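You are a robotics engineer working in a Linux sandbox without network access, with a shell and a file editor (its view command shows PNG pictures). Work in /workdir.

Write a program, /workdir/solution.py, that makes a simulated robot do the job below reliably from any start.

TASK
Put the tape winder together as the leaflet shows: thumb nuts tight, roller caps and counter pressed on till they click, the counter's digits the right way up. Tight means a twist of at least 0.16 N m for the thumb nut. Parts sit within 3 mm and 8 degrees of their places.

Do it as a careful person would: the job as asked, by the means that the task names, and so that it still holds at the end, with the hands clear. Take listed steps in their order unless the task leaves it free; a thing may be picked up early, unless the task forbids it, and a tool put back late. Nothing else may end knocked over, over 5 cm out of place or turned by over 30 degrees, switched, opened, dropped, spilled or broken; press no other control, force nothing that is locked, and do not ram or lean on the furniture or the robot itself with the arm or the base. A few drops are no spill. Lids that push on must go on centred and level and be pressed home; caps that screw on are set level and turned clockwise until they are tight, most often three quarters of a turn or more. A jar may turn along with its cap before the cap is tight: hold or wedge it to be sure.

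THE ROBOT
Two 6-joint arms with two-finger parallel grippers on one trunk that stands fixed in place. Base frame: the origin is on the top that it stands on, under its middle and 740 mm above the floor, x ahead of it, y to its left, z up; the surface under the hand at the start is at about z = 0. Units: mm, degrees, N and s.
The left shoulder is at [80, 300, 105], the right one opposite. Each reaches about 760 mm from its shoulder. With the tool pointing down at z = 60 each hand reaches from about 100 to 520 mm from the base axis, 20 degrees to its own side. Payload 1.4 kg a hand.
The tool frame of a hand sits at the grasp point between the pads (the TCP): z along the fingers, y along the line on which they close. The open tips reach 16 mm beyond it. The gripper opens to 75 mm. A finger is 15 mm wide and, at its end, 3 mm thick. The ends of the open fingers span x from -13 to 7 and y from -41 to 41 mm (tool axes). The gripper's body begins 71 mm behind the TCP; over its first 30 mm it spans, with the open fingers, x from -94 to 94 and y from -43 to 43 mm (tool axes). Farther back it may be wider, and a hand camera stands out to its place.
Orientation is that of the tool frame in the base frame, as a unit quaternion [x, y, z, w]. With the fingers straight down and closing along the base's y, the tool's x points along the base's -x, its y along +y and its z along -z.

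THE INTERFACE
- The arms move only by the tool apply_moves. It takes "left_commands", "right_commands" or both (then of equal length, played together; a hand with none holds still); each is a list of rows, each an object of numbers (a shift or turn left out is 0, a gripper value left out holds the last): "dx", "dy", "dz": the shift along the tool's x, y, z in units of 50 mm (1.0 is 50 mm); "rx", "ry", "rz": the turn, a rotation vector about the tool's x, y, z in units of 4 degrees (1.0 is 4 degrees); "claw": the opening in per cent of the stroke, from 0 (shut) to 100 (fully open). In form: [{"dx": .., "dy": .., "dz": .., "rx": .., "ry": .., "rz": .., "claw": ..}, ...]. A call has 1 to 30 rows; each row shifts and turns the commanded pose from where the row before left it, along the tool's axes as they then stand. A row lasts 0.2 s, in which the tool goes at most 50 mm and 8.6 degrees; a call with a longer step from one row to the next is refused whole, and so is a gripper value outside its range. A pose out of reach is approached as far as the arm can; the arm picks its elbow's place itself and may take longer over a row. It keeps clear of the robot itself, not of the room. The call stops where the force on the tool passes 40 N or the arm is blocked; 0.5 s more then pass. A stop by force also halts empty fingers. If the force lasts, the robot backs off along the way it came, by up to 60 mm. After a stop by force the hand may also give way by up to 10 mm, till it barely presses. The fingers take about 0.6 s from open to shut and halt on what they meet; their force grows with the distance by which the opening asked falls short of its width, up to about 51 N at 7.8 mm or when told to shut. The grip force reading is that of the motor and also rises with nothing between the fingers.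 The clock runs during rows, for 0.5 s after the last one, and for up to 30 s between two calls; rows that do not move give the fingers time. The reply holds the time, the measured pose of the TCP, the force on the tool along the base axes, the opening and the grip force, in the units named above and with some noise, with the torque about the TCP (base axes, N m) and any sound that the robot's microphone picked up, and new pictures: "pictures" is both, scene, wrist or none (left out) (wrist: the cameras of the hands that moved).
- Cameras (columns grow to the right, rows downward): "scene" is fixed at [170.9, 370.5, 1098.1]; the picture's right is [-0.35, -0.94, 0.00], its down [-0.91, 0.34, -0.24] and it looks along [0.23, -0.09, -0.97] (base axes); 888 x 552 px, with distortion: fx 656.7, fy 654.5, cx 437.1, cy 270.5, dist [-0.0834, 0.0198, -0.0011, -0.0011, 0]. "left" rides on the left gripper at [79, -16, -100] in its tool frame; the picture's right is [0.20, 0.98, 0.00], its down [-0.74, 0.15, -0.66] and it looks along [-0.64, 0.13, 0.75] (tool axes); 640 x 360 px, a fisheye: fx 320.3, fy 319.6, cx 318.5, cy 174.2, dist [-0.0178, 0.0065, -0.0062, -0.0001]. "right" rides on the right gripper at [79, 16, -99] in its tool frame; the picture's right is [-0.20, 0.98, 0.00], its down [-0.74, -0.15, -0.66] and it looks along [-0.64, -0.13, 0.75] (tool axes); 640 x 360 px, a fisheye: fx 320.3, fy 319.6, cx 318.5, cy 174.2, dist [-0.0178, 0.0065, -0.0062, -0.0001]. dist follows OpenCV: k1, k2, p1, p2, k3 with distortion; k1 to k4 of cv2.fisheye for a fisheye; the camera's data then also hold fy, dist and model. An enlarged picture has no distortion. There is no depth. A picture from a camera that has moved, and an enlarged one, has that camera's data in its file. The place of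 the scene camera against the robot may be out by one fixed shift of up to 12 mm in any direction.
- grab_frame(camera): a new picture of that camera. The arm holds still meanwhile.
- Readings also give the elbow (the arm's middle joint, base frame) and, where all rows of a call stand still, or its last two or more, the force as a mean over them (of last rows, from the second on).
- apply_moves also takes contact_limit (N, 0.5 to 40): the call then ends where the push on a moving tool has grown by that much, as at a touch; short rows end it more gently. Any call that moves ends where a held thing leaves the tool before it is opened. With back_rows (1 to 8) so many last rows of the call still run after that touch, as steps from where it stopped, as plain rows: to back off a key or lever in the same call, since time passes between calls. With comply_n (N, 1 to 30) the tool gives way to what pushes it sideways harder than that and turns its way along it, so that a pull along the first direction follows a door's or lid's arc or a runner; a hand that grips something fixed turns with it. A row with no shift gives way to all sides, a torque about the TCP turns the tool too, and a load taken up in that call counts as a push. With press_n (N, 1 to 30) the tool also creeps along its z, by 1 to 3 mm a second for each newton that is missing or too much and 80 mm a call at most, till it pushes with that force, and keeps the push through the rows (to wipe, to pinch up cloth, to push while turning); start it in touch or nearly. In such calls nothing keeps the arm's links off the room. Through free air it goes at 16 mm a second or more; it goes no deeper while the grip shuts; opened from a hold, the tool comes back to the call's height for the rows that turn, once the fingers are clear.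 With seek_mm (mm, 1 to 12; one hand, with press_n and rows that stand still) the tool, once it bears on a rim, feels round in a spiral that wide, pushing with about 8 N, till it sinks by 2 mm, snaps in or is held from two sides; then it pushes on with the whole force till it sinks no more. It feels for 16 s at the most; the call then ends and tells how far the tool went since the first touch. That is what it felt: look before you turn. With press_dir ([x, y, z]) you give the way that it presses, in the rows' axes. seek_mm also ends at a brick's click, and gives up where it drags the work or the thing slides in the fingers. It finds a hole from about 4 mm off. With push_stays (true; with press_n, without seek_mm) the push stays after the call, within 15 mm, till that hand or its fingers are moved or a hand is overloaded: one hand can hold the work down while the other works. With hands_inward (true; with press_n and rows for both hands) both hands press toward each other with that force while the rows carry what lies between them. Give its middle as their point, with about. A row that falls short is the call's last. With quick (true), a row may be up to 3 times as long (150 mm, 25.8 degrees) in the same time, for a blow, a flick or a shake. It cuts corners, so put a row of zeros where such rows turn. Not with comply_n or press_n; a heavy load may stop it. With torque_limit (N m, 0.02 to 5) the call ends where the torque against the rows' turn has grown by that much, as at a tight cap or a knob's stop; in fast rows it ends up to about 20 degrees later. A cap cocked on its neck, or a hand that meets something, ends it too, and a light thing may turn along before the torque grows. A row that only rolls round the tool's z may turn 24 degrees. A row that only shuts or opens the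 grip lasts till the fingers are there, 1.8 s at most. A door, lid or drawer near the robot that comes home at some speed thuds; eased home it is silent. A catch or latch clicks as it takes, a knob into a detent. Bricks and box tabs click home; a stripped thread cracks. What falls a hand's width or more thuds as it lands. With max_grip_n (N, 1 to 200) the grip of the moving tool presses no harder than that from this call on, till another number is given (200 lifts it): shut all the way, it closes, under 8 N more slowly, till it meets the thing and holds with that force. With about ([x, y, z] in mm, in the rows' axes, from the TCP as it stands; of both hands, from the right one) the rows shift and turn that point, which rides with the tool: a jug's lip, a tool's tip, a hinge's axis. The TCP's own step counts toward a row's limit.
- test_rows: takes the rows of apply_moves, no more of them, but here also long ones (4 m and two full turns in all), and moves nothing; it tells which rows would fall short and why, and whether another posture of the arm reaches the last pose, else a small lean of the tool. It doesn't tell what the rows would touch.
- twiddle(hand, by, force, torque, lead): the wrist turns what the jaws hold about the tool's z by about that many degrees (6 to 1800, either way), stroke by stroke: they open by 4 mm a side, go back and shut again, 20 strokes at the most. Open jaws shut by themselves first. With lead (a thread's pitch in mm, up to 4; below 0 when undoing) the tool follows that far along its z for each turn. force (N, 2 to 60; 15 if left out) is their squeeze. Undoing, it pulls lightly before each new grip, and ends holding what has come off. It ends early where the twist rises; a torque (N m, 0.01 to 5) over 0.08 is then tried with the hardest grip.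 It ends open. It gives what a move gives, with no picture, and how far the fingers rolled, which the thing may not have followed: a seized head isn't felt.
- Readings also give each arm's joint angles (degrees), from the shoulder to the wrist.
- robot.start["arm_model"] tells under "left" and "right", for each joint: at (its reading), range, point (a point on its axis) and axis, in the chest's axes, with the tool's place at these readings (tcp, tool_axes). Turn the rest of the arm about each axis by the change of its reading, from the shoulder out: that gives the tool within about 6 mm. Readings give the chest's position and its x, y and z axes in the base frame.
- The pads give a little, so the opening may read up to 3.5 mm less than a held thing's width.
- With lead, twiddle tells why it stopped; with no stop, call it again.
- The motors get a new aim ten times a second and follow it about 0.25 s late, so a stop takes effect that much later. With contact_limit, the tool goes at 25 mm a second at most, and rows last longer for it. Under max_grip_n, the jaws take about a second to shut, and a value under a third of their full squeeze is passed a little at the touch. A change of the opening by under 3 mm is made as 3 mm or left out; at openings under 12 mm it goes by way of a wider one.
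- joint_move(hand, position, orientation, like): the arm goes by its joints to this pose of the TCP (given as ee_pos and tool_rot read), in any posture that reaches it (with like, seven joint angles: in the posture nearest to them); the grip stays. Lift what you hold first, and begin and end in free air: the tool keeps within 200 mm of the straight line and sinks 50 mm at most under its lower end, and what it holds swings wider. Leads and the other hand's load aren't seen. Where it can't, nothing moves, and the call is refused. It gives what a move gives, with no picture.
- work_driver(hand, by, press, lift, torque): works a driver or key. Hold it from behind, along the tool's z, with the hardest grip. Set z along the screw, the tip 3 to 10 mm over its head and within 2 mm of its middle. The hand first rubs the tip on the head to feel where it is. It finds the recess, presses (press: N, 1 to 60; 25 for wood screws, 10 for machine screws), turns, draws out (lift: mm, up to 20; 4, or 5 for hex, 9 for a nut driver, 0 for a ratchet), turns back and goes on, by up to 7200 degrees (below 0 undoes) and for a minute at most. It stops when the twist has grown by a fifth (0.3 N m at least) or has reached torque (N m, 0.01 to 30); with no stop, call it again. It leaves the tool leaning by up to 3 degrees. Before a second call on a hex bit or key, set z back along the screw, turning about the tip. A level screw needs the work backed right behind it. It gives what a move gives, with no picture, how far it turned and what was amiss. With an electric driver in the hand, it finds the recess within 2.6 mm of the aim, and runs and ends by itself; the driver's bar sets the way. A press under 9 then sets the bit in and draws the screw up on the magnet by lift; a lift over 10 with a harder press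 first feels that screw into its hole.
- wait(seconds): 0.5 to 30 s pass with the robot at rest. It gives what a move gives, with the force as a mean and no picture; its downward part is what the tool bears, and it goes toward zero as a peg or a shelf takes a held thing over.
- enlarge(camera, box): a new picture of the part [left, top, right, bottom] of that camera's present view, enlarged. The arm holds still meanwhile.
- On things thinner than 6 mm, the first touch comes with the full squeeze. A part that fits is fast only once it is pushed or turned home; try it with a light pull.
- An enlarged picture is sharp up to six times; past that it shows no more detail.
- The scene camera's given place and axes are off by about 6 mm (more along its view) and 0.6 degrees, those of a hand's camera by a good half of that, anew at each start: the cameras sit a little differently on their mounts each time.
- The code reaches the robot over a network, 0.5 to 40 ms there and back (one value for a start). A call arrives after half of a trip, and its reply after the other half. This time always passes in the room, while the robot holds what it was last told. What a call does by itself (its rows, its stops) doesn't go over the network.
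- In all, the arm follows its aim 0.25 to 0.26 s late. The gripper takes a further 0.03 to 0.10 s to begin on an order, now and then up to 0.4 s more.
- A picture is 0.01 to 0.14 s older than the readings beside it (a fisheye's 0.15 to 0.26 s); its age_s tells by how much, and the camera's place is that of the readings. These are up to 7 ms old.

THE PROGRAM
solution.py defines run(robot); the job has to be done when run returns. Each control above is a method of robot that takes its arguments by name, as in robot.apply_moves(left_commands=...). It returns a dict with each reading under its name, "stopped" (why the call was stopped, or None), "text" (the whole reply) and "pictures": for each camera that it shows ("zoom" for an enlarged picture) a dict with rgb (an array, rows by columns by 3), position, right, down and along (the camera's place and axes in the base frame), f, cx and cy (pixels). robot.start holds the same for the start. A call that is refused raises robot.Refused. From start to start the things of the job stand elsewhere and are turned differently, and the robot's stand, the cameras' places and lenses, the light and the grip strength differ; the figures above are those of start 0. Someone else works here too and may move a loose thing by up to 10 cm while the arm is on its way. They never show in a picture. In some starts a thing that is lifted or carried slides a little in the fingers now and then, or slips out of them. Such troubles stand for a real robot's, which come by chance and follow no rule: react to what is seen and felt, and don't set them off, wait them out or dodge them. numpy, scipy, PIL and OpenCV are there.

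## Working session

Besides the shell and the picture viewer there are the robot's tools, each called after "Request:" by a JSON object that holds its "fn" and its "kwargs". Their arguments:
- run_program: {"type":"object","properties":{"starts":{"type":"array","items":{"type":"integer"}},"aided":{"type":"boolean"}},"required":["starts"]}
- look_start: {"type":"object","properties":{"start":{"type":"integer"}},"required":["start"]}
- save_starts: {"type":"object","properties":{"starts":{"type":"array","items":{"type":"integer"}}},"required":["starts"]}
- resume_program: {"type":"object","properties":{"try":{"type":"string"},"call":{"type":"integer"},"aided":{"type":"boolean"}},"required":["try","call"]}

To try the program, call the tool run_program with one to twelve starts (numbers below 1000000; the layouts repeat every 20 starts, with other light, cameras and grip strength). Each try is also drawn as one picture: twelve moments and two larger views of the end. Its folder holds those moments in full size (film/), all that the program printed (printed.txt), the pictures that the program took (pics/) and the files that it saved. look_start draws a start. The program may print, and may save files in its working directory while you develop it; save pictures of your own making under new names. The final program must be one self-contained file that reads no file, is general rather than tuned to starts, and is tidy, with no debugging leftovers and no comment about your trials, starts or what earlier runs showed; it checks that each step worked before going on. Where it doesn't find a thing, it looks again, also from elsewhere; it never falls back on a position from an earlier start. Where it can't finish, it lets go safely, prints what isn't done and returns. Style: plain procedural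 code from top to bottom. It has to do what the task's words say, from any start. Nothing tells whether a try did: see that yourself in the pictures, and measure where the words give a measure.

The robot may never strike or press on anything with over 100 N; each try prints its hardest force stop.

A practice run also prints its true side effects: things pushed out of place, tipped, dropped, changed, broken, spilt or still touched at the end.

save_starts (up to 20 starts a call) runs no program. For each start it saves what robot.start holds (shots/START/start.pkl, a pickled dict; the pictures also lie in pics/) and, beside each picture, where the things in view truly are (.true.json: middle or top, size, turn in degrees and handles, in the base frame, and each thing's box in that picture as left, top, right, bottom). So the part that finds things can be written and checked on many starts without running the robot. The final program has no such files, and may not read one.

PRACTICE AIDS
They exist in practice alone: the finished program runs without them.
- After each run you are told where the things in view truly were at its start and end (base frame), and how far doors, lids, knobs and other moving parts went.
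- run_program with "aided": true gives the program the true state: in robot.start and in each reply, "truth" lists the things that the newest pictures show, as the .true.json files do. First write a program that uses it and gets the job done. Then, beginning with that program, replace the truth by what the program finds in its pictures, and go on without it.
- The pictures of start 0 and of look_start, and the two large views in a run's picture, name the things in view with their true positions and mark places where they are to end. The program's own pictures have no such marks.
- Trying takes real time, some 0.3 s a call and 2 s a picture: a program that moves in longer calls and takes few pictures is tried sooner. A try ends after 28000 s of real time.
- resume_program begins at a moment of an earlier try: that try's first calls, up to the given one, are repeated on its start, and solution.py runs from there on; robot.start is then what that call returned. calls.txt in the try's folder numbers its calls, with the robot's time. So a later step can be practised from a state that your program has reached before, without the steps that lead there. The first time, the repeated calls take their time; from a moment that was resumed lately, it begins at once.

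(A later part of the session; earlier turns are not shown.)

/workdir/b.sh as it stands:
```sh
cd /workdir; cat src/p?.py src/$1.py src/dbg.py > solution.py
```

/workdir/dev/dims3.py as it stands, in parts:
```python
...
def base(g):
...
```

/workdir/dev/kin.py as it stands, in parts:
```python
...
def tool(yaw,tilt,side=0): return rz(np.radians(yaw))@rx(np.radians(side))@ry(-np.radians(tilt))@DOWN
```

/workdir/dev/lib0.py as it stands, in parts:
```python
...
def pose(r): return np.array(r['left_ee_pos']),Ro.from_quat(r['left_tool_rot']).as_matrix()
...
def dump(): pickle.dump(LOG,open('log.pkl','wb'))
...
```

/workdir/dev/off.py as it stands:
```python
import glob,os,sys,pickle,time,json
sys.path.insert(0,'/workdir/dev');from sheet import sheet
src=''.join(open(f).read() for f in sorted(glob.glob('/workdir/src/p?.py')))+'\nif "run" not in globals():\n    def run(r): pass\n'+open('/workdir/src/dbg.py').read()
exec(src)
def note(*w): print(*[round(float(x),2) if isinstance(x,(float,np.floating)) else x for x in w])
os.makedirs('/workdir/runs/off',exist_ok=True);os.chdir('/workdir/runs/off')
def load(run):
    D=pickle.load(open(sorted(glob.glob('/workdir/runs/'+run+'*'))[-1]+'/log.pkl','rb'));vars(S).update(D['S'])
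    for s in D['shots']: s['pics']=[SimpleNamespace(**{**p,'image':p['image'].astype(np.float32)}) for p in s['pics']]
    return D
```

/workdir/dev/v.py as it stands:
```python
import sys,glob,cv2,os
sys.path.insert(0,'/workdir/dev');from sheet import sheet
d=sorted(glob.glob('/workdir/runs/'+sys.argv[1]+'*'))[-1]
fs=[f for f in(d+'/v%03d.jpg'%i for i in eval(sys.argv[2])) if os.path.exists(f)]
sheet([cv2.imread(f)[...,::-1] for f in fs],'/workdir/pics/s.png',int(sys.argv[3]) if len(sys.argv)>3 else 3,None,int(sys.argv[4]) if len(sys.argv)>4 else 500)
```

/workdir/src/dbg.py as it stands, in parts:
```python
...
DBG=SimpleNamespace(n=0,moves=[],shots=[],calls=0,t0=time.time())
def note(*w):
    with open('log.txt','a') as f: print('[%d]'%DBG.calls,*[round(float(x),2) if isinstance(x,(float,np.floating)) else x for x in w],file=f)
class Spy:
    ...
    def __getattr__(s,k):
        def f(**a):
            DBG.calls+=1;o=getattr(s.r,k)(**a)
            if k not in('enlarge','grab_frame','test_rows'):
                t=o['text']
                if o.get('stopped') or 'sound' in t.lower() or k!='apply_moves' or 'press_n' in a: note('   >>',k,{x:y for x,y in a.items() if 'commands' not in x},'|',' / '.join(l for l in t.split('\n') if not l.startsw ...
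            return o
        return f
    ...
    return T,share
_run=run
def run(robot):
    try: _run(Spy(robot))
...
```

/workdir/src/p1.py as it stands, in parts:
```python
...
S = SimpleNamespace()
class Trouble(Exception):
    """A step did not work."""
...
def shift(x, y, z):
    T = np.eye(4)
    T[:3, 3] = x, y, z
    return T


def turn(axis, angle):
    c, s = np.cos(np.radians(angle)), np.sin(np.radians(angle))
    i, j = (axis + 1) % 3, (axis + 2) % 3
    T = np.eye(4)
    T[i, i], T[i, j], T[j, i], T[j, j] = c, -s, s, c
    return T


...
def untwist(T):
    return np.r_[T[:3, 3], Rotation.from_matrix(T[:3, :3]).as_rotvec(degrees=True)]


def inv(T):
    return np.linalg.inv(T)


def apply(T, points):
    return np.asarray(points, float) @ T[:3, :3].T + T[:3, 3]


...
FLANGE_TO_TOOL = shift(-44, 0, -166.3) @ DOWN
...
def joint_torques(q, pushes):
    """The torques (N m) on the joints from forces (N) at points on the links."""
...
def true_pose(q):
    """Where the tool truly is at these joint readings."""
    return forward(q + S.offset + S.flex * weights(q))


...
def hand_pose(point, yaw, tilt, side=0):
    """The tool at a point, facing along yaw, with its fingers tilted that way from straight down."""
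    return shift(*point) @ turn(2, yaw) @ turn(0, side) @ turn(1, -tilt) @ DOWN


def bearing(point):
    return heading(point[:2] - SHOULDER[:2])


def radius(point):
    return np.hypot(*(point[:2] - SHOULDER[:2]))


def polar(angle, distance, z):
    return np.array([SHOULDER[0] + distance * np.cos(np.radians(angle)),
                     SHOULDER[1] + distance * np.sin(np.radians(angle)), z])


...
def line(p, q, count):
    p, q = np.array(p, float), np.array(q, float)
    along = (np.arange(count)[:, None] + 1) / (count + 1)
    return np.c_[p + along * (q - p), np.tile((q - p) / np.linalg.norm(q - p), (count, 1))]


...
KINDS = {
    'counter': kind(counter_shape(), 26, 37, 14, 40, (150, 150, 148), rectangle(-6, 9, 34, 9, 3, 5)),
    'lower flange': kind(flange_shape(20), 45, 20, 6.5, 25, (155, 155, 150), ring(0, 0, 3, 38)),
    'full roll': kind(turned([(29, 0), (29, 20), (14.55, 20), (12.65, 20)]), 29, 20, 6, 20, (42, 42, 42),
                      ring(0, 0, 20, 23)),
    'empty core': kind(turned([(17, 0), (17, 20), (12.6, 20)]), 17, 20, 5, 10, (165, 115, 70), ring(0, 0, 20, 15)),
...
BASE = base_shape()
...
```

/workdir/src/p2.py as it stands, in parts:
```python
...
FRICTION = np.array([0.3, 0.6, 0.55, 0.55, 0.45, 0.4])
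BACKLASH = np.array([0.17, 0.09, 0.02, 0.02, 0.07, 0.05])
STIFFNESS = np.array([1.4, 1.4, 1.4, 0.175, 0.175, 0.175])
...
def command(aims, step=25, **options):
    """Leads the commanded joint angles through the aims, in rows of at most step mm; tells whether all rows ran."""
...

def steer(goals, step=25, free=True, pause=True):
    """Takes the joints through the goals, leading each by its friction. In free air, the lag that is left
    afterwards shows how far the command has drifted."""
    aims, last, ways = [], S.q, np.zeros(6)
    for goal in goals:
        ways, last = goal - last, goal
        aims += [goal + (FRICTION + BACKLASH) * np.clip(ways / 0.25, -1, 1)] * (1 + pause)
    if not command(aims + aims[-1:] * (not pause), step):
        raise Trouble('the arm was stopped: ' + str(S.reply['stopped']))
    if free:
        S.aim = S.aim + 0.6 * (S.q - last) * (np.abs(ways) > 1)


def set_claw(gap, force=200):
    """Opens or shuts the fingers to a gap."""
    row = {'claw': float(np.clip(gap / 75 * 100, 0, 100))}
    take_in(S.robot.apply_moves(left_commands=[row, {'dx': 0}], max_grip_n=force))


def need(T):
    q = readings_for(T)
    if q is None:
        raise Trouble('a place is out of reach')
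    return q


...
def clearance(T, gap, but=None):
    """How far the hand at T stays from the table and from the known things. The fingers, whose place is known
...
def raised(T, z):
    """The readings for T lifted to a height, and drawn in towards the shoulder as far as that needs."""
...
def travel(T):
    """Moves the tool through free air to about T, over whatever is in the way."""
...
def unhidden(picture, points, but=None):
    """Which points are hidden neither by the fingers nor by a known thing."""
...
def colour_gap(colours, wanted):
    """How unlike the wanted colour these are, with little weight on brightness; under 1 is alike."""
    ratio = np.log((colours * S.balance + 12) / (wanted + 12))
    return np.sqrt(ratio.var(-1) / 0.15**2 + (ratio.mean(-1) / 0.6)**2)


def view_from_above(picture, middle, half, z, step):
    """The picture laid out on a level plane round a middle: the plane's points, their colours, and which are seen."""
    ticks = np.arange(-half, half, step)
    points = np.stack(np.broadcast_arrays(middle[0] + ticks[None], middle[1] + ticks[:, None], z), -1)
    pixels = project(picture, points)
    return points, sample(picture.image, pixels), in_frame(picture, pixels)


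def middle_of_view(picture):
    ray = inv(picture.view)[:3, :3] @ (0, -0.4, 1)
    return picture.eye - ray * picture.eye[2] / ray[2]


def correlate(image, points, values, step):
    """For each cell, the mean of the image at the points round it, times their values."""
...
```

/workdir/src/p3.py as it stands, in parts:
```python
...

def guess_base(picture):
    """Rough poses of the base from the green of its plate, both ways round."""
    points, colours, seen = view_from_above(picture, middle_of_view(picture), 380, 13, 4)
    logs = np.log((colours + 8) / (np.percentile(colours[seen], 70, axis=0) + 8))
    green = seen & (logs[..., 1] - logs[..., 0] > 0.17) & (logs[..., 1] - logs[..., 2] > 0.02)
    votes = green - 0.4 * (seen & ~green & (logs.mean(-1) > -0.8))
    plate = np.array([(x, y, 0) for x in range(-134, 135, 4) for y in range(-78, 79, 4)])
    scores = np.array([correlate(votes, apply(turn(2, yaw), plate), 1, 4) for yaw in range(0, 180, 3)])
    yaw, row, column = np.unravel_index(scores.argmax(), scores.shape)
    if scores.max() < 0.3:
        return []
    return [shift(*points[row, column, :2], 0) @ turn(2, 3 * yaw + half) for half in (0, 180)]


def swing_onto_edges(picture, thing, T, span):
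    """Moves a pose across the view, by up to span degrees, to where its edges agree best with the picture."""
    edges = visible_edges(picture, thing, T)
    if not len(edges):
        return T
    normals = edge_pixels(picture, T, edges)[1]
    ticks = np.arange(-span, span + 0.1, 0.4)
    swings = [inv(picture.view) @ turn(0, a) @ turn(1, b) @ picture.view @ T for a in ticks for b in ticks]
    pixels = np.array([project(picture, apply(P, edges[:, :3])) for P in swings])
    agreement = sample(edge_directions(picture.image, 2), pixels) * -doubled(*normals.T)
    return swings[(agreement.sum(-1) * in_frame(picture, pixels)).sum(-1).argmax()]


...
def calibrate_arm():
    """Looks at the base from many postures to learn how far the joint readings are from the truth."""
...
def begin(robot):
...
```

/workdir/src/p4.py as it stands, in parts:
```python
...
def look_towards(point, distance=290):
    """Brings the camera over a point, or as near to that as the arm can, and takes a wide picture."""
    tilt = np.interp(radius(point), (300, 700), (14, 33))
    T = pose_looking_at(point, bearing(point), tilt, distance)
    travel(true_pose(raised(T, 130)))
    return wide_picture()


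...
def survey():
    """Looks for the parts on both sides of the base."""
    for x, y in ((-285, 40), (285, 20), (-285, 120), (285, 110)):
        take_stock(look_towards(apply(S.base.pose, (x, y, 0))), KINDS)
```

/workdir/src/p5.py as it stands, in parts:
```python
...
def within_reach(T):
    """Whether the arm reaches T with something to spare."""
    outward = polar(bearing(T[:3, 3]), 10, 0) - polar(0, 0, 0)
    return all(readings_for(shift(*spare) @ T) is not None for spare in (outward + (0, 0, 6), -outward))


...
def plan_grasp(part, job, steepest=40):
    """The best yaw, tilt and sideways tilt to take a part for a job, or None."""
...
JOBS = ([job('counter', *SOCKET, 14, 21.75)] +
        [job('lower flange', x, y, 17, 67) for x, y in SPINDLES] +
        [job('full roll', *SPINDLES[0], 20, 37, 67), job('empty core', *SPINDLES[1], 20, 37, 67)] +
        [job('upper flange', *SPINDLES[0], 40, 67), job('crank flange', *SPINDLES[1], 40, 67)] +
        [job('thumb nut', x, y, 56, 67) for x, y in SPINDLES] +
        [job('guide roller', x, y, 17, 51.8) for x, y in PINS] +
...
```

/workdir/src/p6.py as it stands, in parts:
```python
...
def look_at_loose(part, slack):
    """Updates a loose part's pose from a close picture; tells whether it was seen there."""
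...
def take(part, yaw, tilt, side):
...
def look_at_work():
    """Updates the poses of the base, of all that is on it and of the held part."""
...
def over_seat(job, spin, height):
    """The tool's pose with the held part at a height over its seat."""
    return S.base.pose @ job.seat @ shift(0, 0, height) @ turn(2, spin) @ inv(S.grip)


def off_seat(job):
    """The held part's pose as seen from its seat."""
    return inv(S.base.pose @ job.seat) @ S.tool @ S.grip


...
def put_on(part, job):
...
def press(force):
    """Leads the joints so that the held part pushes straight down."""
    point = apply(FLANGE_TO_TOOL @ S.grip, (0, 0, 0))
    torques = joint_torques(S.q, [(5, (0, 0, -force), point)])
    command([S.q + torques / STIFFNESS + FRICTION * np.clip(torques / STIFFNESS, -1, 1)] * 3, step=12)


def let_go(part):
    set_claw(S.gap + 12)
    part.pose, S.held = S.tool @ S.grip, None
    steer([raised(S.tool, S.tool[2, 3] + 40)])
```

```bash
cd /workdir; python3 - <<'E'
p=open('src/p2.py').read()
a=p.index('def steer');b=p.index('def set_claw')
p=p[:a]+'''def steer(goals, step=25, free=True, pause=True, push=None):
    """Takes the joints through the goals, leading each by its friction, and by what it needs for the fingertips to
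    push with a force. In free air, the lag that is left afterwards shows how far the command has drifted."""
    aims, last, ways = [], S.q, np.zeros(6)
    for goal in goals:
        ways, last = goal - last, goal
        aim = goal + (FRICTION + BACKLASH) * np.clip(ways / 0.25, -1, 1)
        aims += [aim if push is None else aim + lead_for(goal, push, (0, 0, 16))] * (1 + pause)
    if not command(aims + aims[-1:] * (not pause), step):
        raise Trouble('the arm was stopped: ' + str(S.reply['stopped']))
    if free and push is None:
        S.aim = S.aim + 0.6 * (S.q - last) * (np.abs(ways) > 1)


def lead_for(q, force, point):
    """How far the soft joints must be led for a point of the tool to push with a force."""
    return joint_torques(q, [(5, force, apply(FLANGE_TO_TOOL, point))]) / STIFFNESS


'''+p[b:]
open('src/p2.py','w').write(p)
p=open('src/p3.py').read()
a=p.index('def guess_base');b=p.index('def swing_onto_edges')
p=p[:a]+'''def best_rectangle(points, votes, half_x, half_y):
    """The pose at which a rectangle covers the most votes in a view from above, and their mean there."""
    cells = np.array([(x, y, 0) for x in range(2 - half_x, half_x, 4) for y in range(2 - half_y, half_y, 4)])
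    scores = np.array([correlate(votes, apply(turn(2, yaw), cells), 1, 4) for yaw in range(0, 180, 3)])
    yaw, row, column = np.unravel_index(scores.argmax(), scores.shape)
    return shift(*points[row, column, :2], 0) @ turn(2, 3 * yaw), scores.max()


def guess_base(picture):
    """Rough poses of the base from the green of its plate, both ways round."""
    points, colours, seen = view_from_above(picture, middle_of_view(picture), 380, 13, 4)
    logs = np.log((colours + 8) / (np.percentile(colours[seen], 70, axis=0) + 8))
    green = seen & (logs[..., 1] - logs[..., 0] > 0.17) & (logs[..., 1] - logs[..., 2] > 0.02)
    T, score = best_rectangle(points, green - 0.4 * (seen & ~green & (logs.mean(-1) > -0.8)), 135, 80)
    return [T, T @ turn(2, 180)] if score > 0.3 else []


'''+p[b:]
open('src/p3.py','w').write(p)
p=open('src/dbg.py').read()
a=p.index("                t=o['text']");b=p.index("            return o")
p=p[:a]+'''                L=[l for l in o['text'].split('\\n') if l.strip() and not l.startswith(('left_','right_','chest','t:'))]
                if DBG.calls<2: note(o['text'],list(o))
                elif L: note('   >>',k,{x:y for x,y in a.items() if 'commands' not in x},'|',' / '.join(L))
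'''+p[b:]
p=p.replace('''_run=run
''','''def checkpoint(tag=''):
    note('CHECKPOINT',tag)
    pickle.dump({k:v for k,v in vars(S).items() if k not in('robot','reply')},open('ck%d.pkl'%DBG.calls,'wb'))
def restore(robot,run,call):
    import glob
    vars(S).update(pickle.load(open(glob.glob('/workdir/runs/%s*/ck%d.pkl'%(run,call))[0],'rb')));S.robot=robot;S.reply=robot.start;DBG.calls=call
    S.base.form=BASE
    for p in S.things:
        if p.name in KINDS: vars(p).update(vars(KINDS[p.name]))
_run=run
''')
open('src/dbg.py','w').write(p)
E
cat > src/p7.py <<'E'


# ---------------------------------------------------------------- drawing a far part nearer

def find_tray(part):
    """The pose of the tray that a part stands on, from the colour of the floor round the part."""
    picture = look_towards(part.pose[:3, 3] - (polar(bearing(part.pose[:3, 3]), 50, 0) - polar(0, 0, 0)))
    points, colours, seen = view_from_above(picture, part.pose[:3, 3], 260, 8, 4)
    seen[seen] = unhidden(picture, points[seen])
    away = np.linalg.norm(points - part.pose[:3, 3], axis=-1) - part.reach
    alike = colour_gap(colours, S.balance * np.median(colours[seen & (away < 25)], axis=0)) < 1.2
    T, score = best_rectangle(points, seen * (1.5 * alike - 0.5), 116, 116)
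    note('tray', untwist(T), score)
    return T


def free_spots(part, tray):
    """Places on a tray to which a part can slide in a straight line."""
    limit = 102 - part.reach
    ticks = np.linspace(-limit, limit, 11)
    start, spots = part.pose[:3, 3], []
    for spot in apply(tray, [(x, y, start[2]) for x in ticks for y in ticks]):
        way = np.linspace(start, spot, 12)[2:]
        if all(np.linalg.norm((way - other.pose[:3, 3])[:, :2], axis=1).min() > part.reach + other.reach + 5
               for other in S.things[1:] if other is not part):
            spots.append(spot)
    return spots


def fingertip_pose(point, tilt, roll):
    """The tool's pose with the lowest corner of the shut fingers at a point."""
    T = hand_pose((0, 0, 0), bearing(point), tilt) @ turn(2, roll)
    tips = apply(T, [(x, y, 17) for x in (-6, 0.5, 7) for y in (-2.8, 2.8)])
    return shift(*(point - np.r_[tips[:, :2].mean(0), tips[:, 2].min()])) @ T


def finger_place(part):
    """Where a fingertip drags a part: on the near side of a flange's disc, else in the middle of its top."""
    foot = part.pose[:3, 3]
    if 'flange' in part.name:
        return polar(bearing(foot), radius(foot) - 29, foot[2] + 3)
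    return foot + (0, 0, part.height - 5 * (part.name in ('full roll', 'empty core')))


def plan_drag(part, tray):
    """The tilt and roll of the hand, and the way for the part, that bring it nearest."""
    start, options = finger_place(part), []
    for tilt in range(25, 56, 5):
        for roll in (0, -45, -90, 90):
            T = fingertip_pose(start, tilt, roll)
            if within_reach(T) and clearance(T, 0, part) > 10:
                for spot in sorted(free_spots(part, tray), key=radius):
                    way = spot - part.pose[:3, 3]
                    cost = max(radius(spot), 550) + 0.15 * np.linalg.norm(way) + 0.3 * tilt + 0.03 * abs(roll)
                    if radius(spot) < radius(part.pose[:3, 3]) - 12:
                        options.append((cost, tilt, roll, way))
    for _, tilt, roll, way in sorted(options, key=lambda option: option[0]):
        if all(clearance(fingertip_pose(start + share * way, tilt, roll), 0, part) > 10 for share in (1, 0.7, 0.35)):
            return tilt, roll, way
    raise Trouble('there is no way to draw the ' + part.name + ' nearer')


def drag_nearer(part):
    """Lays a fingertip on a part that is too far to grasp and slides it over its tray."""
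    tilt, roll, way = plan_drag(part, find_tray(part))
    note('drag', tilt, roll, way)
    set_claw(0)
    T = fingertip_pose(finger_place(part), tilt, roll)
    travel(true_pose(raised(T, T[2, 3] + 40)))
    if not look_at_loose(part, 8):
        raise Trouble('the part is not where it was')
    start = finger_place(part)
    steer([raised(fingertip_pose(start, tilt, roll), T[2, 3] + 12)])
    steer([need(fingertip_pose(start, tilt, roll))], push=(0, 0, -3))
    note('finger', (S.tool - fingertip_pose(start, tilt, roll))[:3, 3], S.reply['left_contact_force'])
    count = int(np.linalg.norm(way) / 35) + 1
    for done in range(count):
        held = inv(S.tool) @ part.pose
        goals = [need(fingertip_pose(start + (done + share) / count * way, tilt, roll)) for share in (0.3, 0.65, 1)]
        steer(goals, step=8, pause=False, push=1.5 * way / np.linalg.norm(way) + (0, 0, -4))
        note('finger', (S.tool - true_pose(goals[-1]))[:3, 3], S.reply['left_contact_force'])
        part.pose[:2, 3] = (S.tool @ held)[:2, 3]
        if not look_at_loose(part, 10):
            break
    command([S.q])
    steer([raised(S.tool, S.tool[2, 3] + 35)])
E
cat > src/t6.py <<'E'
def nearest(name):
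    return min([p for p in S.things if p.name==name and p.seat is None],key=lambda p:radius(p.pose[:3,3]))
def run(robot):
    DBG.draw=False
    begin(robot)
    calibrate_arm()
    survey()
    DBG.draw=DBG.keep=True
    for job in JOBS[:7]:
      checkpoint(job.name)
      try:
        part=nearest(job.name)
        for _ in range(3):
            choice=plan_grasp(part,job,34);note('=====',job.name,choice,S.cost)
            if choice: break
            drag_nearer(part)
        take(part,*choice)
        spin=put_on(part,job)
        while off_seat(job)[2,3]>8:
            h=off_seat(job)[2,3]
            steer([need(over_seat(job,spin,h-12))],free=False)
            note('down',untwist(off_seat(job)),S.reply['left_contact_force'])
            if off_seat(job)[2,3]>h-2: break
        for f in (5,10,15,20,25,30) if job.name in('counter','roller cap') else (5,):
            press(f);note('press',f,S.reply['left_contact_force'],untwist(off_seat(job)),S.aim-S.q)
        command([S.q]*2)
        look_at_work();note('   seen',untwist(off_seat(job)))
        let_go(part);part.seat=job.seat
      except Trouble as e:
        note('TROUBLE',e);command([S.q]);set_claw(60);S.held=None;steer([raised(S.tool,130)]);break
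    checkpoint('nuts')
E
sh b.sh t6
```

```text
(no output)
```

Request:
{"fn": "run_program", "kwargs": {"starts": [2]}}

```text
start 2: the program ran to its end; ended at 171 s after 116 calls; force stops 0; side effects: none; picture: runs/017_start2/film.png
truly, at the start (base frame, mm): winder base middle [470.0, 282.0, 34.0], turned -138.0 degrees; lower flange middle [778.0, 445.0, 14.0], turned -135.0 degrees; lower flange middle [693.0, 361.0, 14.0], turned -135.0 degrees; full roll middle [701.0, 539.0, 14.0], turned -135.0 degrees; upper flange middle [375.0, 42.0, 12.0], turned -135.0 degrees; empty core middle [647.0, 484.0, 14.0], turned -135.0 degrees; crank flange middle [290.0, -42.0, 12.0], turned -135.0 degrees; guide roller middle [331.0, 120.0, 16.0], turned -135.0 degrees; guide roller middle [293.0, 82.0, 16.0], turned -135.0 degrees; guide roller middle [255.0, 44.0, 16.0], turned -135.0 degrees; thumb nut middle [170.0, 47.0, 13.0], turned 135.0 degrees; thumb nut middle [214.0, 3.0, 13.0], turned 135.0 degrees; roller cap middle [287.0, 164.0, 11.0], turned 135.0 degrees; roller cap middle [249.0, 126.0, 11.0], turned 135.0 degrees; roller cap middle [211.0, 88.0, 11.0], turned 135.0 degrees; counter middle [595.0, 433.0, 23.0], turned -135.0 degrees
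truly, at the end (base frame, mm): winder base middle [470.0, 282.0, 34.0], turned -138.0 degrees; lower flange middle [778.0, 446.0, 14.0], turned -135.0 degrees; lower flange middle [629.0, 414.0, 14.0], turned -132.0 degrees; full roll middle [701.0, 539.0, 14.0], turned -135.0 degrees; upper flange middle [375.0, 42.0, 12.0], turned -135.0 degrees; empty core middle [647.0, 485.0, 14.0], turned -135.0 degrees; crank flange middle [290.0, -42.0, 12.0], turned -135.0 degrees; guide roller middle [331.0, 120.0, 16.0], turned -135.0 degrees; guide roller middle [293.0, 82.0, 16.0], turned -135.0 degrees; guide roller middle [255.0, 44.0, 16.0], turned -135.0 degrees; thumb nut middle [170.0, 47.0, 13.0], turned 135.0 degrees; thumb nut middle [214.0, 3.0, 13.0], turned 135.0 degrees; roller cap middle [287.0, 164.0, 11.0], turned 135.0 degrees; roller cap middle [249.0, 126.0, 11.0], turned 135.0 degrees; roller cap middle [211.0, 88.0, 11.0], turned 135.0 degrees; counter middle [490.0, 259.0, 33.0], turned -138.0 degrees
```

```bash
cd /workdir; cut -c1-220 runs/017_start2/log.txt | grep -v '\] held\|\] base \[\|found'
```

```text
[1] t: 1.8
left_ee_pos: [189.9, 629.9, 118.4]
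left_tool_rot: [-0.002, 1.0, 0.007, 0.0]
left_contact_force: [-0.1, -0.9, -1.0]
left_wrist_torque: [0.01, 0.02, -0.01]
left_finger_gap: 75.0
left_finger_force: 0.0
left_joint angles: [-62.1, 21.8, 0.0, 80.1, 77.4, 90.4, -61.9]
left_elbow: [115.0, 403.9, 350.2]
right_ee_pos: [215.2, -327.7, 149.8]
right_tool_rot: [0.001, 1.0, 0.003, -0.003]
right_contact_force: [2.3, 1.0, 1.0]
right_wrist_torque: [-0.01, -0.05, -0.02]
right_finger_gap: 75.0
right_finger_force: 0.0
right_joint angles: [-8.3, -14.9, 0.0, 111.9, 83.4, 89.7, -8.1]
right_elbow: [12.0, -293.1, 360.0]
right joints allow a turn about the tool's z of: [110.0, -90.0]
chest position: [-0.1, 0.1, 105.0]
chest axes: [[1.0, 0.0, 0.0], [0.0, 1.0, 0.0], [0.0, 0.0, 1.0]] ['stopped', 'text', 't', 'left_ee_pos', 'left_tool_rot', 'left_contact_force', 'left_wrist_torque', 'left_finger_gap', 'left_finger_force', 'left_joint angl
[2]    >> apply_moves {} | left joints allow a turn about the tool's z of: [120.0, -120.0]
[3]    >> apply_moves {} | left joints allow a turn about the tool's z of: [120.0, -120.0]
[4]    >> apply_moves {'max_grip_n': 200} | left joints allow a turn about the tool's z of: [120.0, -120.0]
[6]    >> apply_moves {'max_grip_n': 200} | left joints allow a turn about the tool's z of: [120.0, -120.0]
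[8]    >> apply_moves {'max_grip_n': 200} | left joints allow a turn about the tool's z of: [120.0, -120.0]
[9] fingers [-7.52  1.16  5.19  0.18 -0.16 -0.43] 0.97
[10]    >> apply_moves {} | left joints allow a turn about the tool's z of: [120.0, -120.0]
[11] base guesses [np.float64(0.25125), np.float64(0.7141148325358851)]
[12]    >> apply_moves {} | left joints allow a turn about the tool's z of: [120.0, -120.0]
[14]    >> apply_moves {} | left joints allow a turn about the tool's z of: [80.0, -160.0]
[16]    >> apply_moves {} | left joints allow a turn about the tool's z of: [60.0, -180.0]
[18]    >> apply_moves {} | left joints allow a turn about the tool's z of: [120.0, -120.0]
[20]    >> apply_moves {} | left joints allow a turn about the tool's z of: [170.0, -70.0]
[22]    >> apply_moves {} | left joints allow a turn about the tool's z of: [170.0, -70.0]
[24]    >> apply_moves {} | left joints allow a turn about the tool's z of: [130.0, -110.0]
[26]    >> apply_moves {} | left joints allow a turn about the tool's z of: [50.0, -190.0]
[28]    >> apply_moves {} | left joints allow a turn about the tool's z of: [100.0, -140.0]
[30]    >> apply_moves {} | left joints allow a turn about the tool's z of: [140.0, -100.0]
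[32]    >> apply_moves {} | left joints allow a turn about the tool's z of: [120.0, -120.0]
[34]    >> apply_moves {} | left joints allow a turn about the tool's z of: [120.0, -120.0]
[36]    >> apply_moves {} | left joints allow a turn about the tool's z of: [120.0, -120.0]
[38]    >> apply_moves {} | left joints allow a turn about the tool's z of: [120.0, -120.0]
[39] CHECKPOINT counter
[39] ===== counter (np.float64(45.28350418377434), 22, -5) 19.49
[40]    >> apply_moves {'max_grip_n': 200} | left joints allow a turn about the tool's z of: [120.0, -120.0]
[41]    >> apply_moves {} | left joints allow a turn about the tool's z of: [150.0, -80.0]
[42] loose counter [586.25 430.46   4.28] moved [ 0.55 -1.71  0.34] 0.97 0.82
[43]    >> apply_moves {} | left joints allow a turn about the tool's z of: [150.0, -90.0]
[44] loose counter [585.75 429.96   3.33] moved [-0.5  -0.5  -0.94] 0.9 1.14
[44] grasp miss [-0.3   3.23 -8.49 -0.16 -0.08 -0.18]
[45]    >> apply_moves {} | left joints allow a turn about the tool's z of: [150.0, -90.0]
[46] loose counter [585.23 429.87   3.09] moved [-0.52 -0.09 -0.25] 0.99 1.04
[46] grasp miss [ 5.18  4.61  0.06 -0.55  0.66 -0.1 ]
[47]    >> apply_moves {} | left joints allow a turn about the tool's z of: [150.0, -90.0]
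[48] loose counter [585.57 430.16   3.61] moved [0.34 0.29 0.52] 0.99 1.15
[48] grasp miss [ 5.17  1.61  3.76 -0.32  0.36 -0.11]
[49]    >> apply_moves {} | left joints allow a turn about the tool's z of: [150.0, -90.0]
[50] loose counter [585.52 430.28   3.32] moved [-0.05  0.11 -0.29] 0.99 1.17
[50] grasp miss [ 3.62  0.82  1.91  0.04 -0.32 -0.15]
[51]    >> apply_moves {} | left joints allow a turn about the tool's z of: [150.0, -90.0]
[52]    >> apply_moves {'max_grip_n': 40} | left joints allow a turn about the tool's z of: [150.0, -90.0]
[52] gap 32.3 32 38.6
[53]    >> apply_moves {} | left joints allow a turn about the tool's z of: [20.0, -90.0]
[55]    >> apply_moves {} | left joints allow a turn about the tool's z of: [170.0, -70.0]
[58]    >> apply_moves {} | left joints allow a turn about the tool's z of: [170.0, -70.0]
[60] line up [ 1.65  2.34 -2.45] lean 0.4
[61]    >> apply_moves {} | left joints allow a turn about the tool's z of: [170.0, -70.0]
[63] line up [0.06 8.31 1.53] lean 0.83
[64]    >> apply_moves {} | left joints allow a turn about the tool's z of: [170.0, -70.0]
[66] line up [0.03 9.75 1.28] lean 0.81
[67]    >> apply_moves {} | left joints allow a turn about the tool's z of: [170.0, -70.0]
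[69] line up [-0.06  8.77  0.4 ] lean 0.48
[70]    >> apply_moves {} | left joints allow a turn about the tool's z of: [170.0, -70.0]
[70] by readings [-1.94 -1.89  2.63 -1.1  -0.76 -0.23] [-5.0, 0.5, -0.6]
[72] lowered [ 0.81 -0.65  1.52  0.02 -1.28 -0.59] mouth 7.75
[73]    >> apply_moves {} | left joints allow a turn about the tool's z of: [170.0, -70.0]
[73] press 5 [-2.4, 0.6, 4.7] [ 1.53 -0.47  0.66 -0.11 -1.36 -0.6 ] [-0.11  1.94  1.63  1.88 -0.35 -0.22]
[74]    >> apply_moves {} | left joints allow a turn about the tool's z of: [170.0, -70.0]
[74] press 10 [-0.9, 0.2, 10.7] [ 2.81 -0.25 -0.61 -0.4  -1.54 -0.92] [-0.17  3.32  2.74  3.14 -0.62 -0.1 ]
[75]    >> apply_moves {} | left joints allow a turn about the tool's z of: [170.0, -70.0]
[75] press 15 [-2.1, 0.9, 14.8] [ 4.   -1.26 -2.25 -0.77 -1.93 -1.05] [-0.01  4.73  3.81  4.19 -0.86 -0.26]
[76]    >> apply_moves {} | left joints allow a turn about the tool's z of: [170.0, -70.0] / heard: snap
[76] press 20 [-1.5, -0.4, 21.0] [ 4.97 -2.7  -4.43 -1.53 -2.66 -1.24] [ 0.06  5.68  5.5   4.57 -1.12 -0.21]
[77]    >> apply_moves {} | left joints allow a turn about the tool's z of: [170.0, -70.0]
[77] press 25 [-0.6, -0.9, 24.1] [ 6.81 -4.96 -9.28 -2.31 -3.31 -1.33] [ 0.    7.25  5.59  5.83 -1.47 -0.31]
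[78]    >> apply_moves {} | left joints allow a turn about the tool's z of: [170.0, -70.0]
[78] press 30 [-0.8, -0.4, 28.9] [  7.57  -5.47 -12.09  -2.83  -3.78  -1.33] [-0.04  8.61  6.99  5.94 -1.71 -0.37]
[79]    >> apply_moves {} | left joints allow a turn about the tool's z of: [170.0, -70.0]
[81]    seen [ 0.44 -1.03 -0.13  0.11 -0.33 -0.41]
[82]    >> apply_moves {'max_grip_n': 200} | left joints allow a turn about the tool's z of: [170.0, -70.0]
[83]    >> apply_moves {} | left joints allow a turn about the tool's z of: [170.0, -70.0]
[83] CHECKPOINT lower flange
[83] ===== lower flange None inf
[84]    >> apply_moves {} | left joints allow a turn about the tool's z of: [120.0, -120.0]
[85] tray [679.28 440.31   0.     0.     0.    48.  ] 0.57
[85] drag 25 -90 [-59.08  52.9    0.  ]
[86]    >> apply_moves {'max_grip_n': 200} | left joints allow a turn about the tool's z of: [120.0, -120.0]
[87]    >> apply_moves {} | left joints allow a turn about the tool's z of: [20.0, -30.0]
[88] loose lower flange [685.09 356.75   3.25] moved [ 1.81 -3.56 -0.05] 0.68 0.3
[89]    >> apply_moves {} | left joints allow a turn about the tool's z of: [30.0, -30.0]
[90]    >> apply_moves {} | left joints allow a turn about the tool's z of: [40.0, -30.0]
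[90] finger [ 0.25  0.26 -0.3 ] [4.5, 1.2, 3.7]
[91]    >> apply_moves {} | left joints allow a turn about the tool's z of: [210.0, -30.0]
[91] finger [ 2.7   0.07 -1.56] [5.7, -0.1, 3.7]
[92] loose lower flange [671.51 375.66   1.86] moved [ 3.74  0.65 -1.39] 0.77 0.31
[93]    >> apply_moves {} | left joints allow a turn about the tool's z of: [210.0, -30.0]
[93] finger [ 3.44 -0.58 -1.53] [5.3, 0.1, 4.1]
[94] loose lower flange [653.   392.9    1.89] moved [ 0.54 -0.89  0.02] 0.78 0.3
[95]    >> apply_moves {} | left joints allow a turn about the tool's z of: [210.0, -30.0]
[95] finger [ 2.63  1.56 -0.08] [7.6, 1.3, 5.1]
[96] loose lower flange [633.04 413.02   3.62] moved [ 0.58 -0.99  1.73] 0.81 0.3
[97]    >> apply_moves {} | left joints allow a turn about the tool's z of: [210.0, -30.0]
[98]    >> apply_moves {} | left joints allow a turn about the tool's z of: [210.0, -30.0]
[98] ===== lower flange (np.float64(-8.843183925236382), 31, 0) 9.94
[99]    >> apply_moves {'max_grip_n': 200} | left joints allow a turn about the tool's z of: [210.0, -30.0]
[100]    >> apply_moves {} | left joints allow a turn about the tool's z of: [90.0, -140.0]
[101] loose lower flange [636.69 414.54   6.93] moved [3.65 1.52 3.32] 0.76 0.31
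[102]    >> apply_moves {} | left joints allow a turn about the tool's z of: [100.0, -140.0]
[103] loose lower flange [633.56 415.42   6.67] moved [-3.14  0.88 -0.27] 0.25 0.31
[103] grasp miss [-3.31 -1.47 -5.14 -0.08 -0.7   0.39]
[104]    >> apply_moves {} | left joints allow a turn about the tool's z of: [100.0, -140.0]
[105] loose lower flange [634.59 416.55   5.78] moved [-2.1   2.02 -1.15] 0.36 0.33
[105] grasp miss [ 1.83  0.18  3.52  0.17 -0.01  0.17]
[106]    >> apply_moves {} | left joints allow a turn about the tool's z of: [100.0, -140.0]
[107] loose lower flange [635.19 414.9    6.03] moved [-1.51  0.37 -0.9 ] 0.37 0.31
[107] grasp miss [-3.77  2.74 -2.2  -0.23 -0.94  0.26]
[108]    >> apply_moves {} | left joints allow a turn about the tool's z of: [100.0, -140.0]
[109] loose lower flange [634.94 416.38   7.68] moved [-1.75  1.84  0.75] 0.2 0.32
[109] grasp miss [-2.22  0.91 -1.26 -0.15 -0.88  0.57]
[110]    >> apply_moves {} | left joints allow a turn about the tool's z of: [100.0, -140.0]
[111]    >> apply_moves {'max_grip_n': 25} | left joints allow a turn about the tool's z of: [100.0, -140.0]
[111] gap 23.1 24 22.3
[112]    >> apply_moves {} | left joints allow a turn about the tool's z of: [100.0, -140.0]
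[113] TROUBLE the part was not seen in the fingers
[114]    >> apply_moves {} | left joints allow a turn about the tool's z of: [100.0, -140.0]
[115]    >> apply_moves {'max_grip_n': 200} | left joints allow a turn about the tool's z of: [100.0, -140.0]
[116]    >> apply_moves {} | left joints allow a turn about the tool's z of: [100.0, -140.0]
[116] CHECKPOINT nuts
[116] real s 187.02 sim t 170.6
```

```bash
cd /workdir; sed -i "s/not l.startswith(('left_',/not l.startswith(('left joints','right joints','left_',/; s/if DBG.calls<2: note(o\['text'\],list(o))/if 0: pass/" src/dbg.py; python3 dev/v.py 017 "list(range(20,30))" 4 480
```

```text
(no output)
```

View /workdir/pics/s.png

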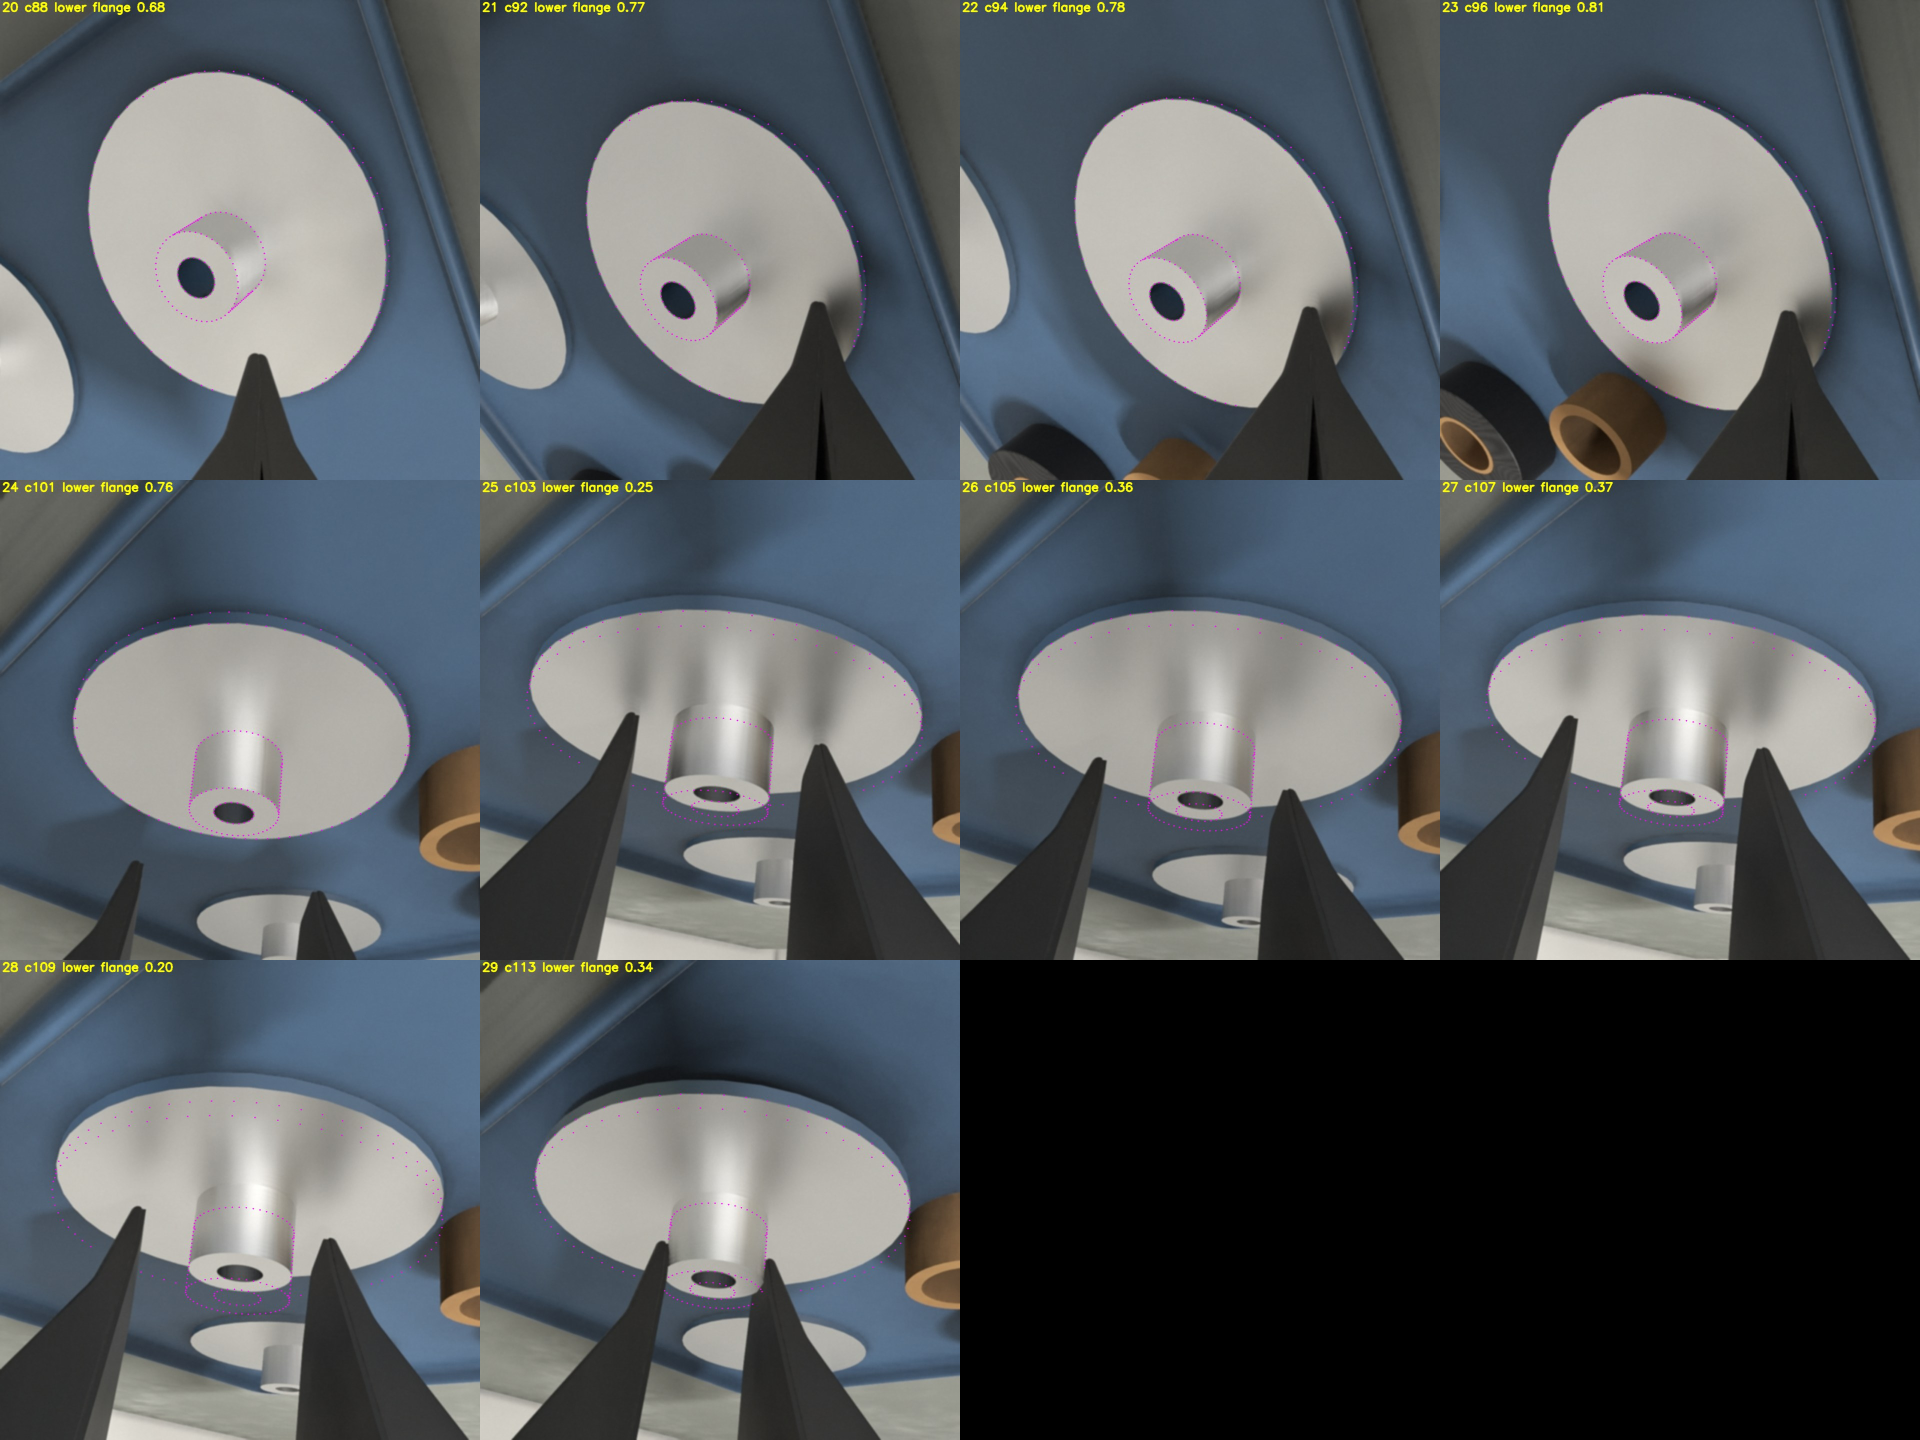

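```bash
cd /workdir; python3 - <<'E'
exec(open('/workdir/dev/off.py').read())
for run,lo,hi in(('017',38,70),('017',97,112),('016',150,179)):
  D=load(run);M=D['moves']
  for a,b in zip(M,M[1:]):
    if lo<=b['call']<=hi: print(b['call'],'r%3d'%radius(b['tool'][:3,3]),'dq',np.round(b['q']-a['q'],1),'aim-q',b['aim']-b['q'],b['F'])
E
```

```text
38 r343 dq [ 54.5 -38.9  52.4   2.8  -0.4  -1.1] aim-q [ 0.7  -1.41  1.39 -0.47  0.75 -0.02] [1.5, -1.5, 2.0]
40 r341 dq [-0.  -0.1  0.2  0.2 -0.1 -0.2] aim-q [ 0.61 -0.87  0.68 -0.02  0.8   0.14] [0.7, -1.8, 0.6]
41 r534 dq [-61.6  45.2 -48.3  -1.2   6.9  31.9] aim-q [-0.86  2.01 -3.9   2.21  1.31 -0.04] [0.1, 0.1, 1.1]
43 r540 dq [  0.   -0.4  11.3 -11.2   0.8  -0.3] aim-q [-0.2  -2.09  1.21  0.18  0.11 -0.01] [6.2, 1.2, 0.9]
45 r542 dq [-0.  -0.7 -0.8  0.6  0.  -0.1] aim-q [ 0.32  0.4   0.79  1.35 -0.04  0.07] [3.3, 1.0, 1.8]
47 r539 dq [-0.2 -0.3 -0.4  1.  -0.1 -0.2] aim-q [0.58 1.08 0.38 1.05 0.05 0.2 ] [-3.5, -1.3, 0.0]
49 r538 dq [-0.   0.9 -1.2  1.1 -0.1  0. ] aim-q [ 0.05  0.34  1.2   0.18  0.06 -0.02] [-1.8, 0.4, -0.1]
51 r539 dq [ 0.1  0.4 -1.2  0.8 -0.  -0. ] aim-q [-0.12  0.61  1.18  0.35  0.01  0.04] [-1.7, -0.4, 0.7]
52 r537 dq [ 0.   0.9 -0.8  1.   0.   0. ] aim-q [-0.16 -0.24  1.99 -0.48 -0.    0.02] [0.2, 0.0, 2.5]
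53 r541 dq [ -0.    4.3 -14.5   9.8  -0.   -0. ] aim-q [ 0.   -1.41  3.94 -1.5   0.02  0.04] [-8.6, -2.0, -2.7]
55 r419 dq [ 20.4 -36.2  60.7 -20.8   5.9  17.7] aim-q [ 0.37  0.61 -0.4   0.82  0.1   0.14] [1.1, 0.2, 1.1]
58 r417 dq [ 0.1  0.1  1.9 -1.7 -0.2 -0.7] aim-q [ 0.32 -0.01 -0.24  0.03 -0.57  0.04] [1.2, 0.7, -0.1]
61 r421 dq [ 0.3 -0.3 -0.9  0.1 -0.1 -0.2] aim-q [ 0.42  0.59  0.92 -0.    0.12  0.21] [-1.5, 0.6, -0.4]
64 r421 dq [ 0.1  0.  -0.4  0.4  0.   0. ] aim-q [-0.12 -0.02  0.36  0.47 -0.03 -0.05] [0.4, -0.2, -0.6]
67 r419 dq [-0.1  0.3  0.   0.4 -0.1 -0. ] aim-q [ 0.08  1.03 -0.01  0.44  0.12  0.02] [-6.0, 0.5, -1.4]
70 r418 dq [-0.3  1.9  0.1 -0.2  0.1 -0. ] aim-q [ 0.31  1.22 -0.06  0.2  -0.13  0.03] [-5.0, 0.5, -0.6]
97 r545 dq [-0.1  0.   0.3 -0.9 -0.4  0. ] aim-q [ 0.12 -0.01 -0.32  0.9   0.39 -0.05] [-3.3, -0.8, -0.2]
98 r546 dq [ 0.1 -0.4 -5.3  6.4  0.1  0.1] aim-q [-0.13 -1.94 -0.49  1.05 -0.08 -0.15] [-3.5, -1.3, -1.1]
99 r547 dq [ 0.1 -0.2 -0.2  0.  -0.  -0.2] aim-q [-0.21 -0.95 -0.32  0.71 -0.06  0.01] [1.8, 0.5, -1.3]
100 r579 dq [   3.5   19.3  -41.6   18.2   -8.1 -104.3] aim-q [ 0.49  1.33 -0.44  0.66 -0.73 -0.35] [-8.2, -1.0, -1.4]
102 r582 dq [-0.2  1.6  6.  -6.  -0.2  0.2] aim-q [ 0.13 -2.19  2.3  -1.52 -0.09 -0.14] [4.8, 1.6, 0.6]
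104 r581 dq [ 0.2 -1.5  0.9 -0.1  0.1  0.1] aim-q [ 0.44  1.54 -0.86  0.99 -0.09 -0.08] [-7.0, -1.2, 0.1]
106 r579 dq [ 0.2  0.4  0.8 -0.1  0.   0. ] aim-q [-0.17  0.76 -0.75  0.11 -0.01 -0.04] [-0.1, 0.3, 0.6]
108 r580 dq [-0.2  0.8 -1.9  1.  -0.   0.2] aim-q [ 0.45 -0.42  1.91 -1.1   0.02 -0.19] [-6.5, -1.7, -1.4]
110 r584 dq [-0.1  0.1 -0.9 -0.2  0.  -0. ] aim-q [ 0.06  0.42  0.9   0.49 -0.    0.02] [2.1, 1.1, 1.5]
111 r583 dq [ 0.   0.3 -0.8  0.8  0.   0. ] aim-q [ 0.06  0.26  1.7  -0.29 -0.    0.02] [-6.2, -1.1, -0.2]
112 r568 dq [-0.  -3.9  3.6  1.7  0.   0.1] aim-q [-0.09 -0.47 -1.77  1.22 -0.08 -0.13] [-1.4, -0.3, -2.8]
151 r315 dq [-54.4  22.5 -29.5   5.9  -0.7  -4.4] aim-q [ 0.51  1.05  0.6  -0.44 -0.09 -0.04] [-0.6, -0.9, 1.5]
154 r313 dq [ 0.7  1.   1.4 -1.2  0.7  0.1] aim-q [ 0.52  1.01  0.36 -0.59  0.21 -0.01] [-0.4, 0.1, 0.6]
157 r313 dq [ 0.3  0.1 -0.   0.   0.  -0. ] aim-q [ 0.51 -0.08  0.02  0.44 -0.02  0.04] [-0.1, 0.5, -0.4]
160 r313 dq [ 0.1  0.  -0.   0.1  0.   0. ] aim-q [ 0.48 -0.03  0.03  0.68 -0.   -0.03] [-0.7, 0.6, 0.1]
163 r313 dq [ 0.1 -0.   0.  -0.   0.1  0.1] aim-q [-0.15  0.01 -0.03  0.8  -0.12 -0.13] [0.0, 0.2, -0.4]
166 r311 dq [-0.1  0.  -0.   0.4 -0.  -0. ] aim-q [ 0.07 -0.01  0.03  0.29  0.04  0.  ] [-1.4, -0.4, -0.4]
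169 r312 dq [-0.1 -0.1  0.1 -0.1  0.   0. ] aim-q [ 0.07  0.06 -0.06  0.5  -0.02 -0.04] [1.4, 0.1, -0.1]
172 r311 dq [-0.2  0.  -0.   0.1  0.   0. ] aim-q [ 0.22 -0.04  0.02  0.29 -0.01 -0.03] [0.6, 0.0, -0.3]
175 r312 dq [-0.1 -0.1 -0.1  0.   0.   0.1] aim-q [ 0.07  0.07  0.07  0.33 -0.02 -0.08] [1.1, -1.2, 0.7]
178 r314 dq [ 0.1  0.  -0.  -0.6  0.1 -0.1] aim-q [ 0.57 -0.05  0.04  0.99 -0.07  0.06] [2.2, 0.8, 0.4]
179 r313 dq [ 0.   1.8 -0.4  0.6  0.   0.2] aim-q [-0.03  1.54  0.43 -0.58 -0.03 -0.17] [-2.5, 0.0, 3.2]
```

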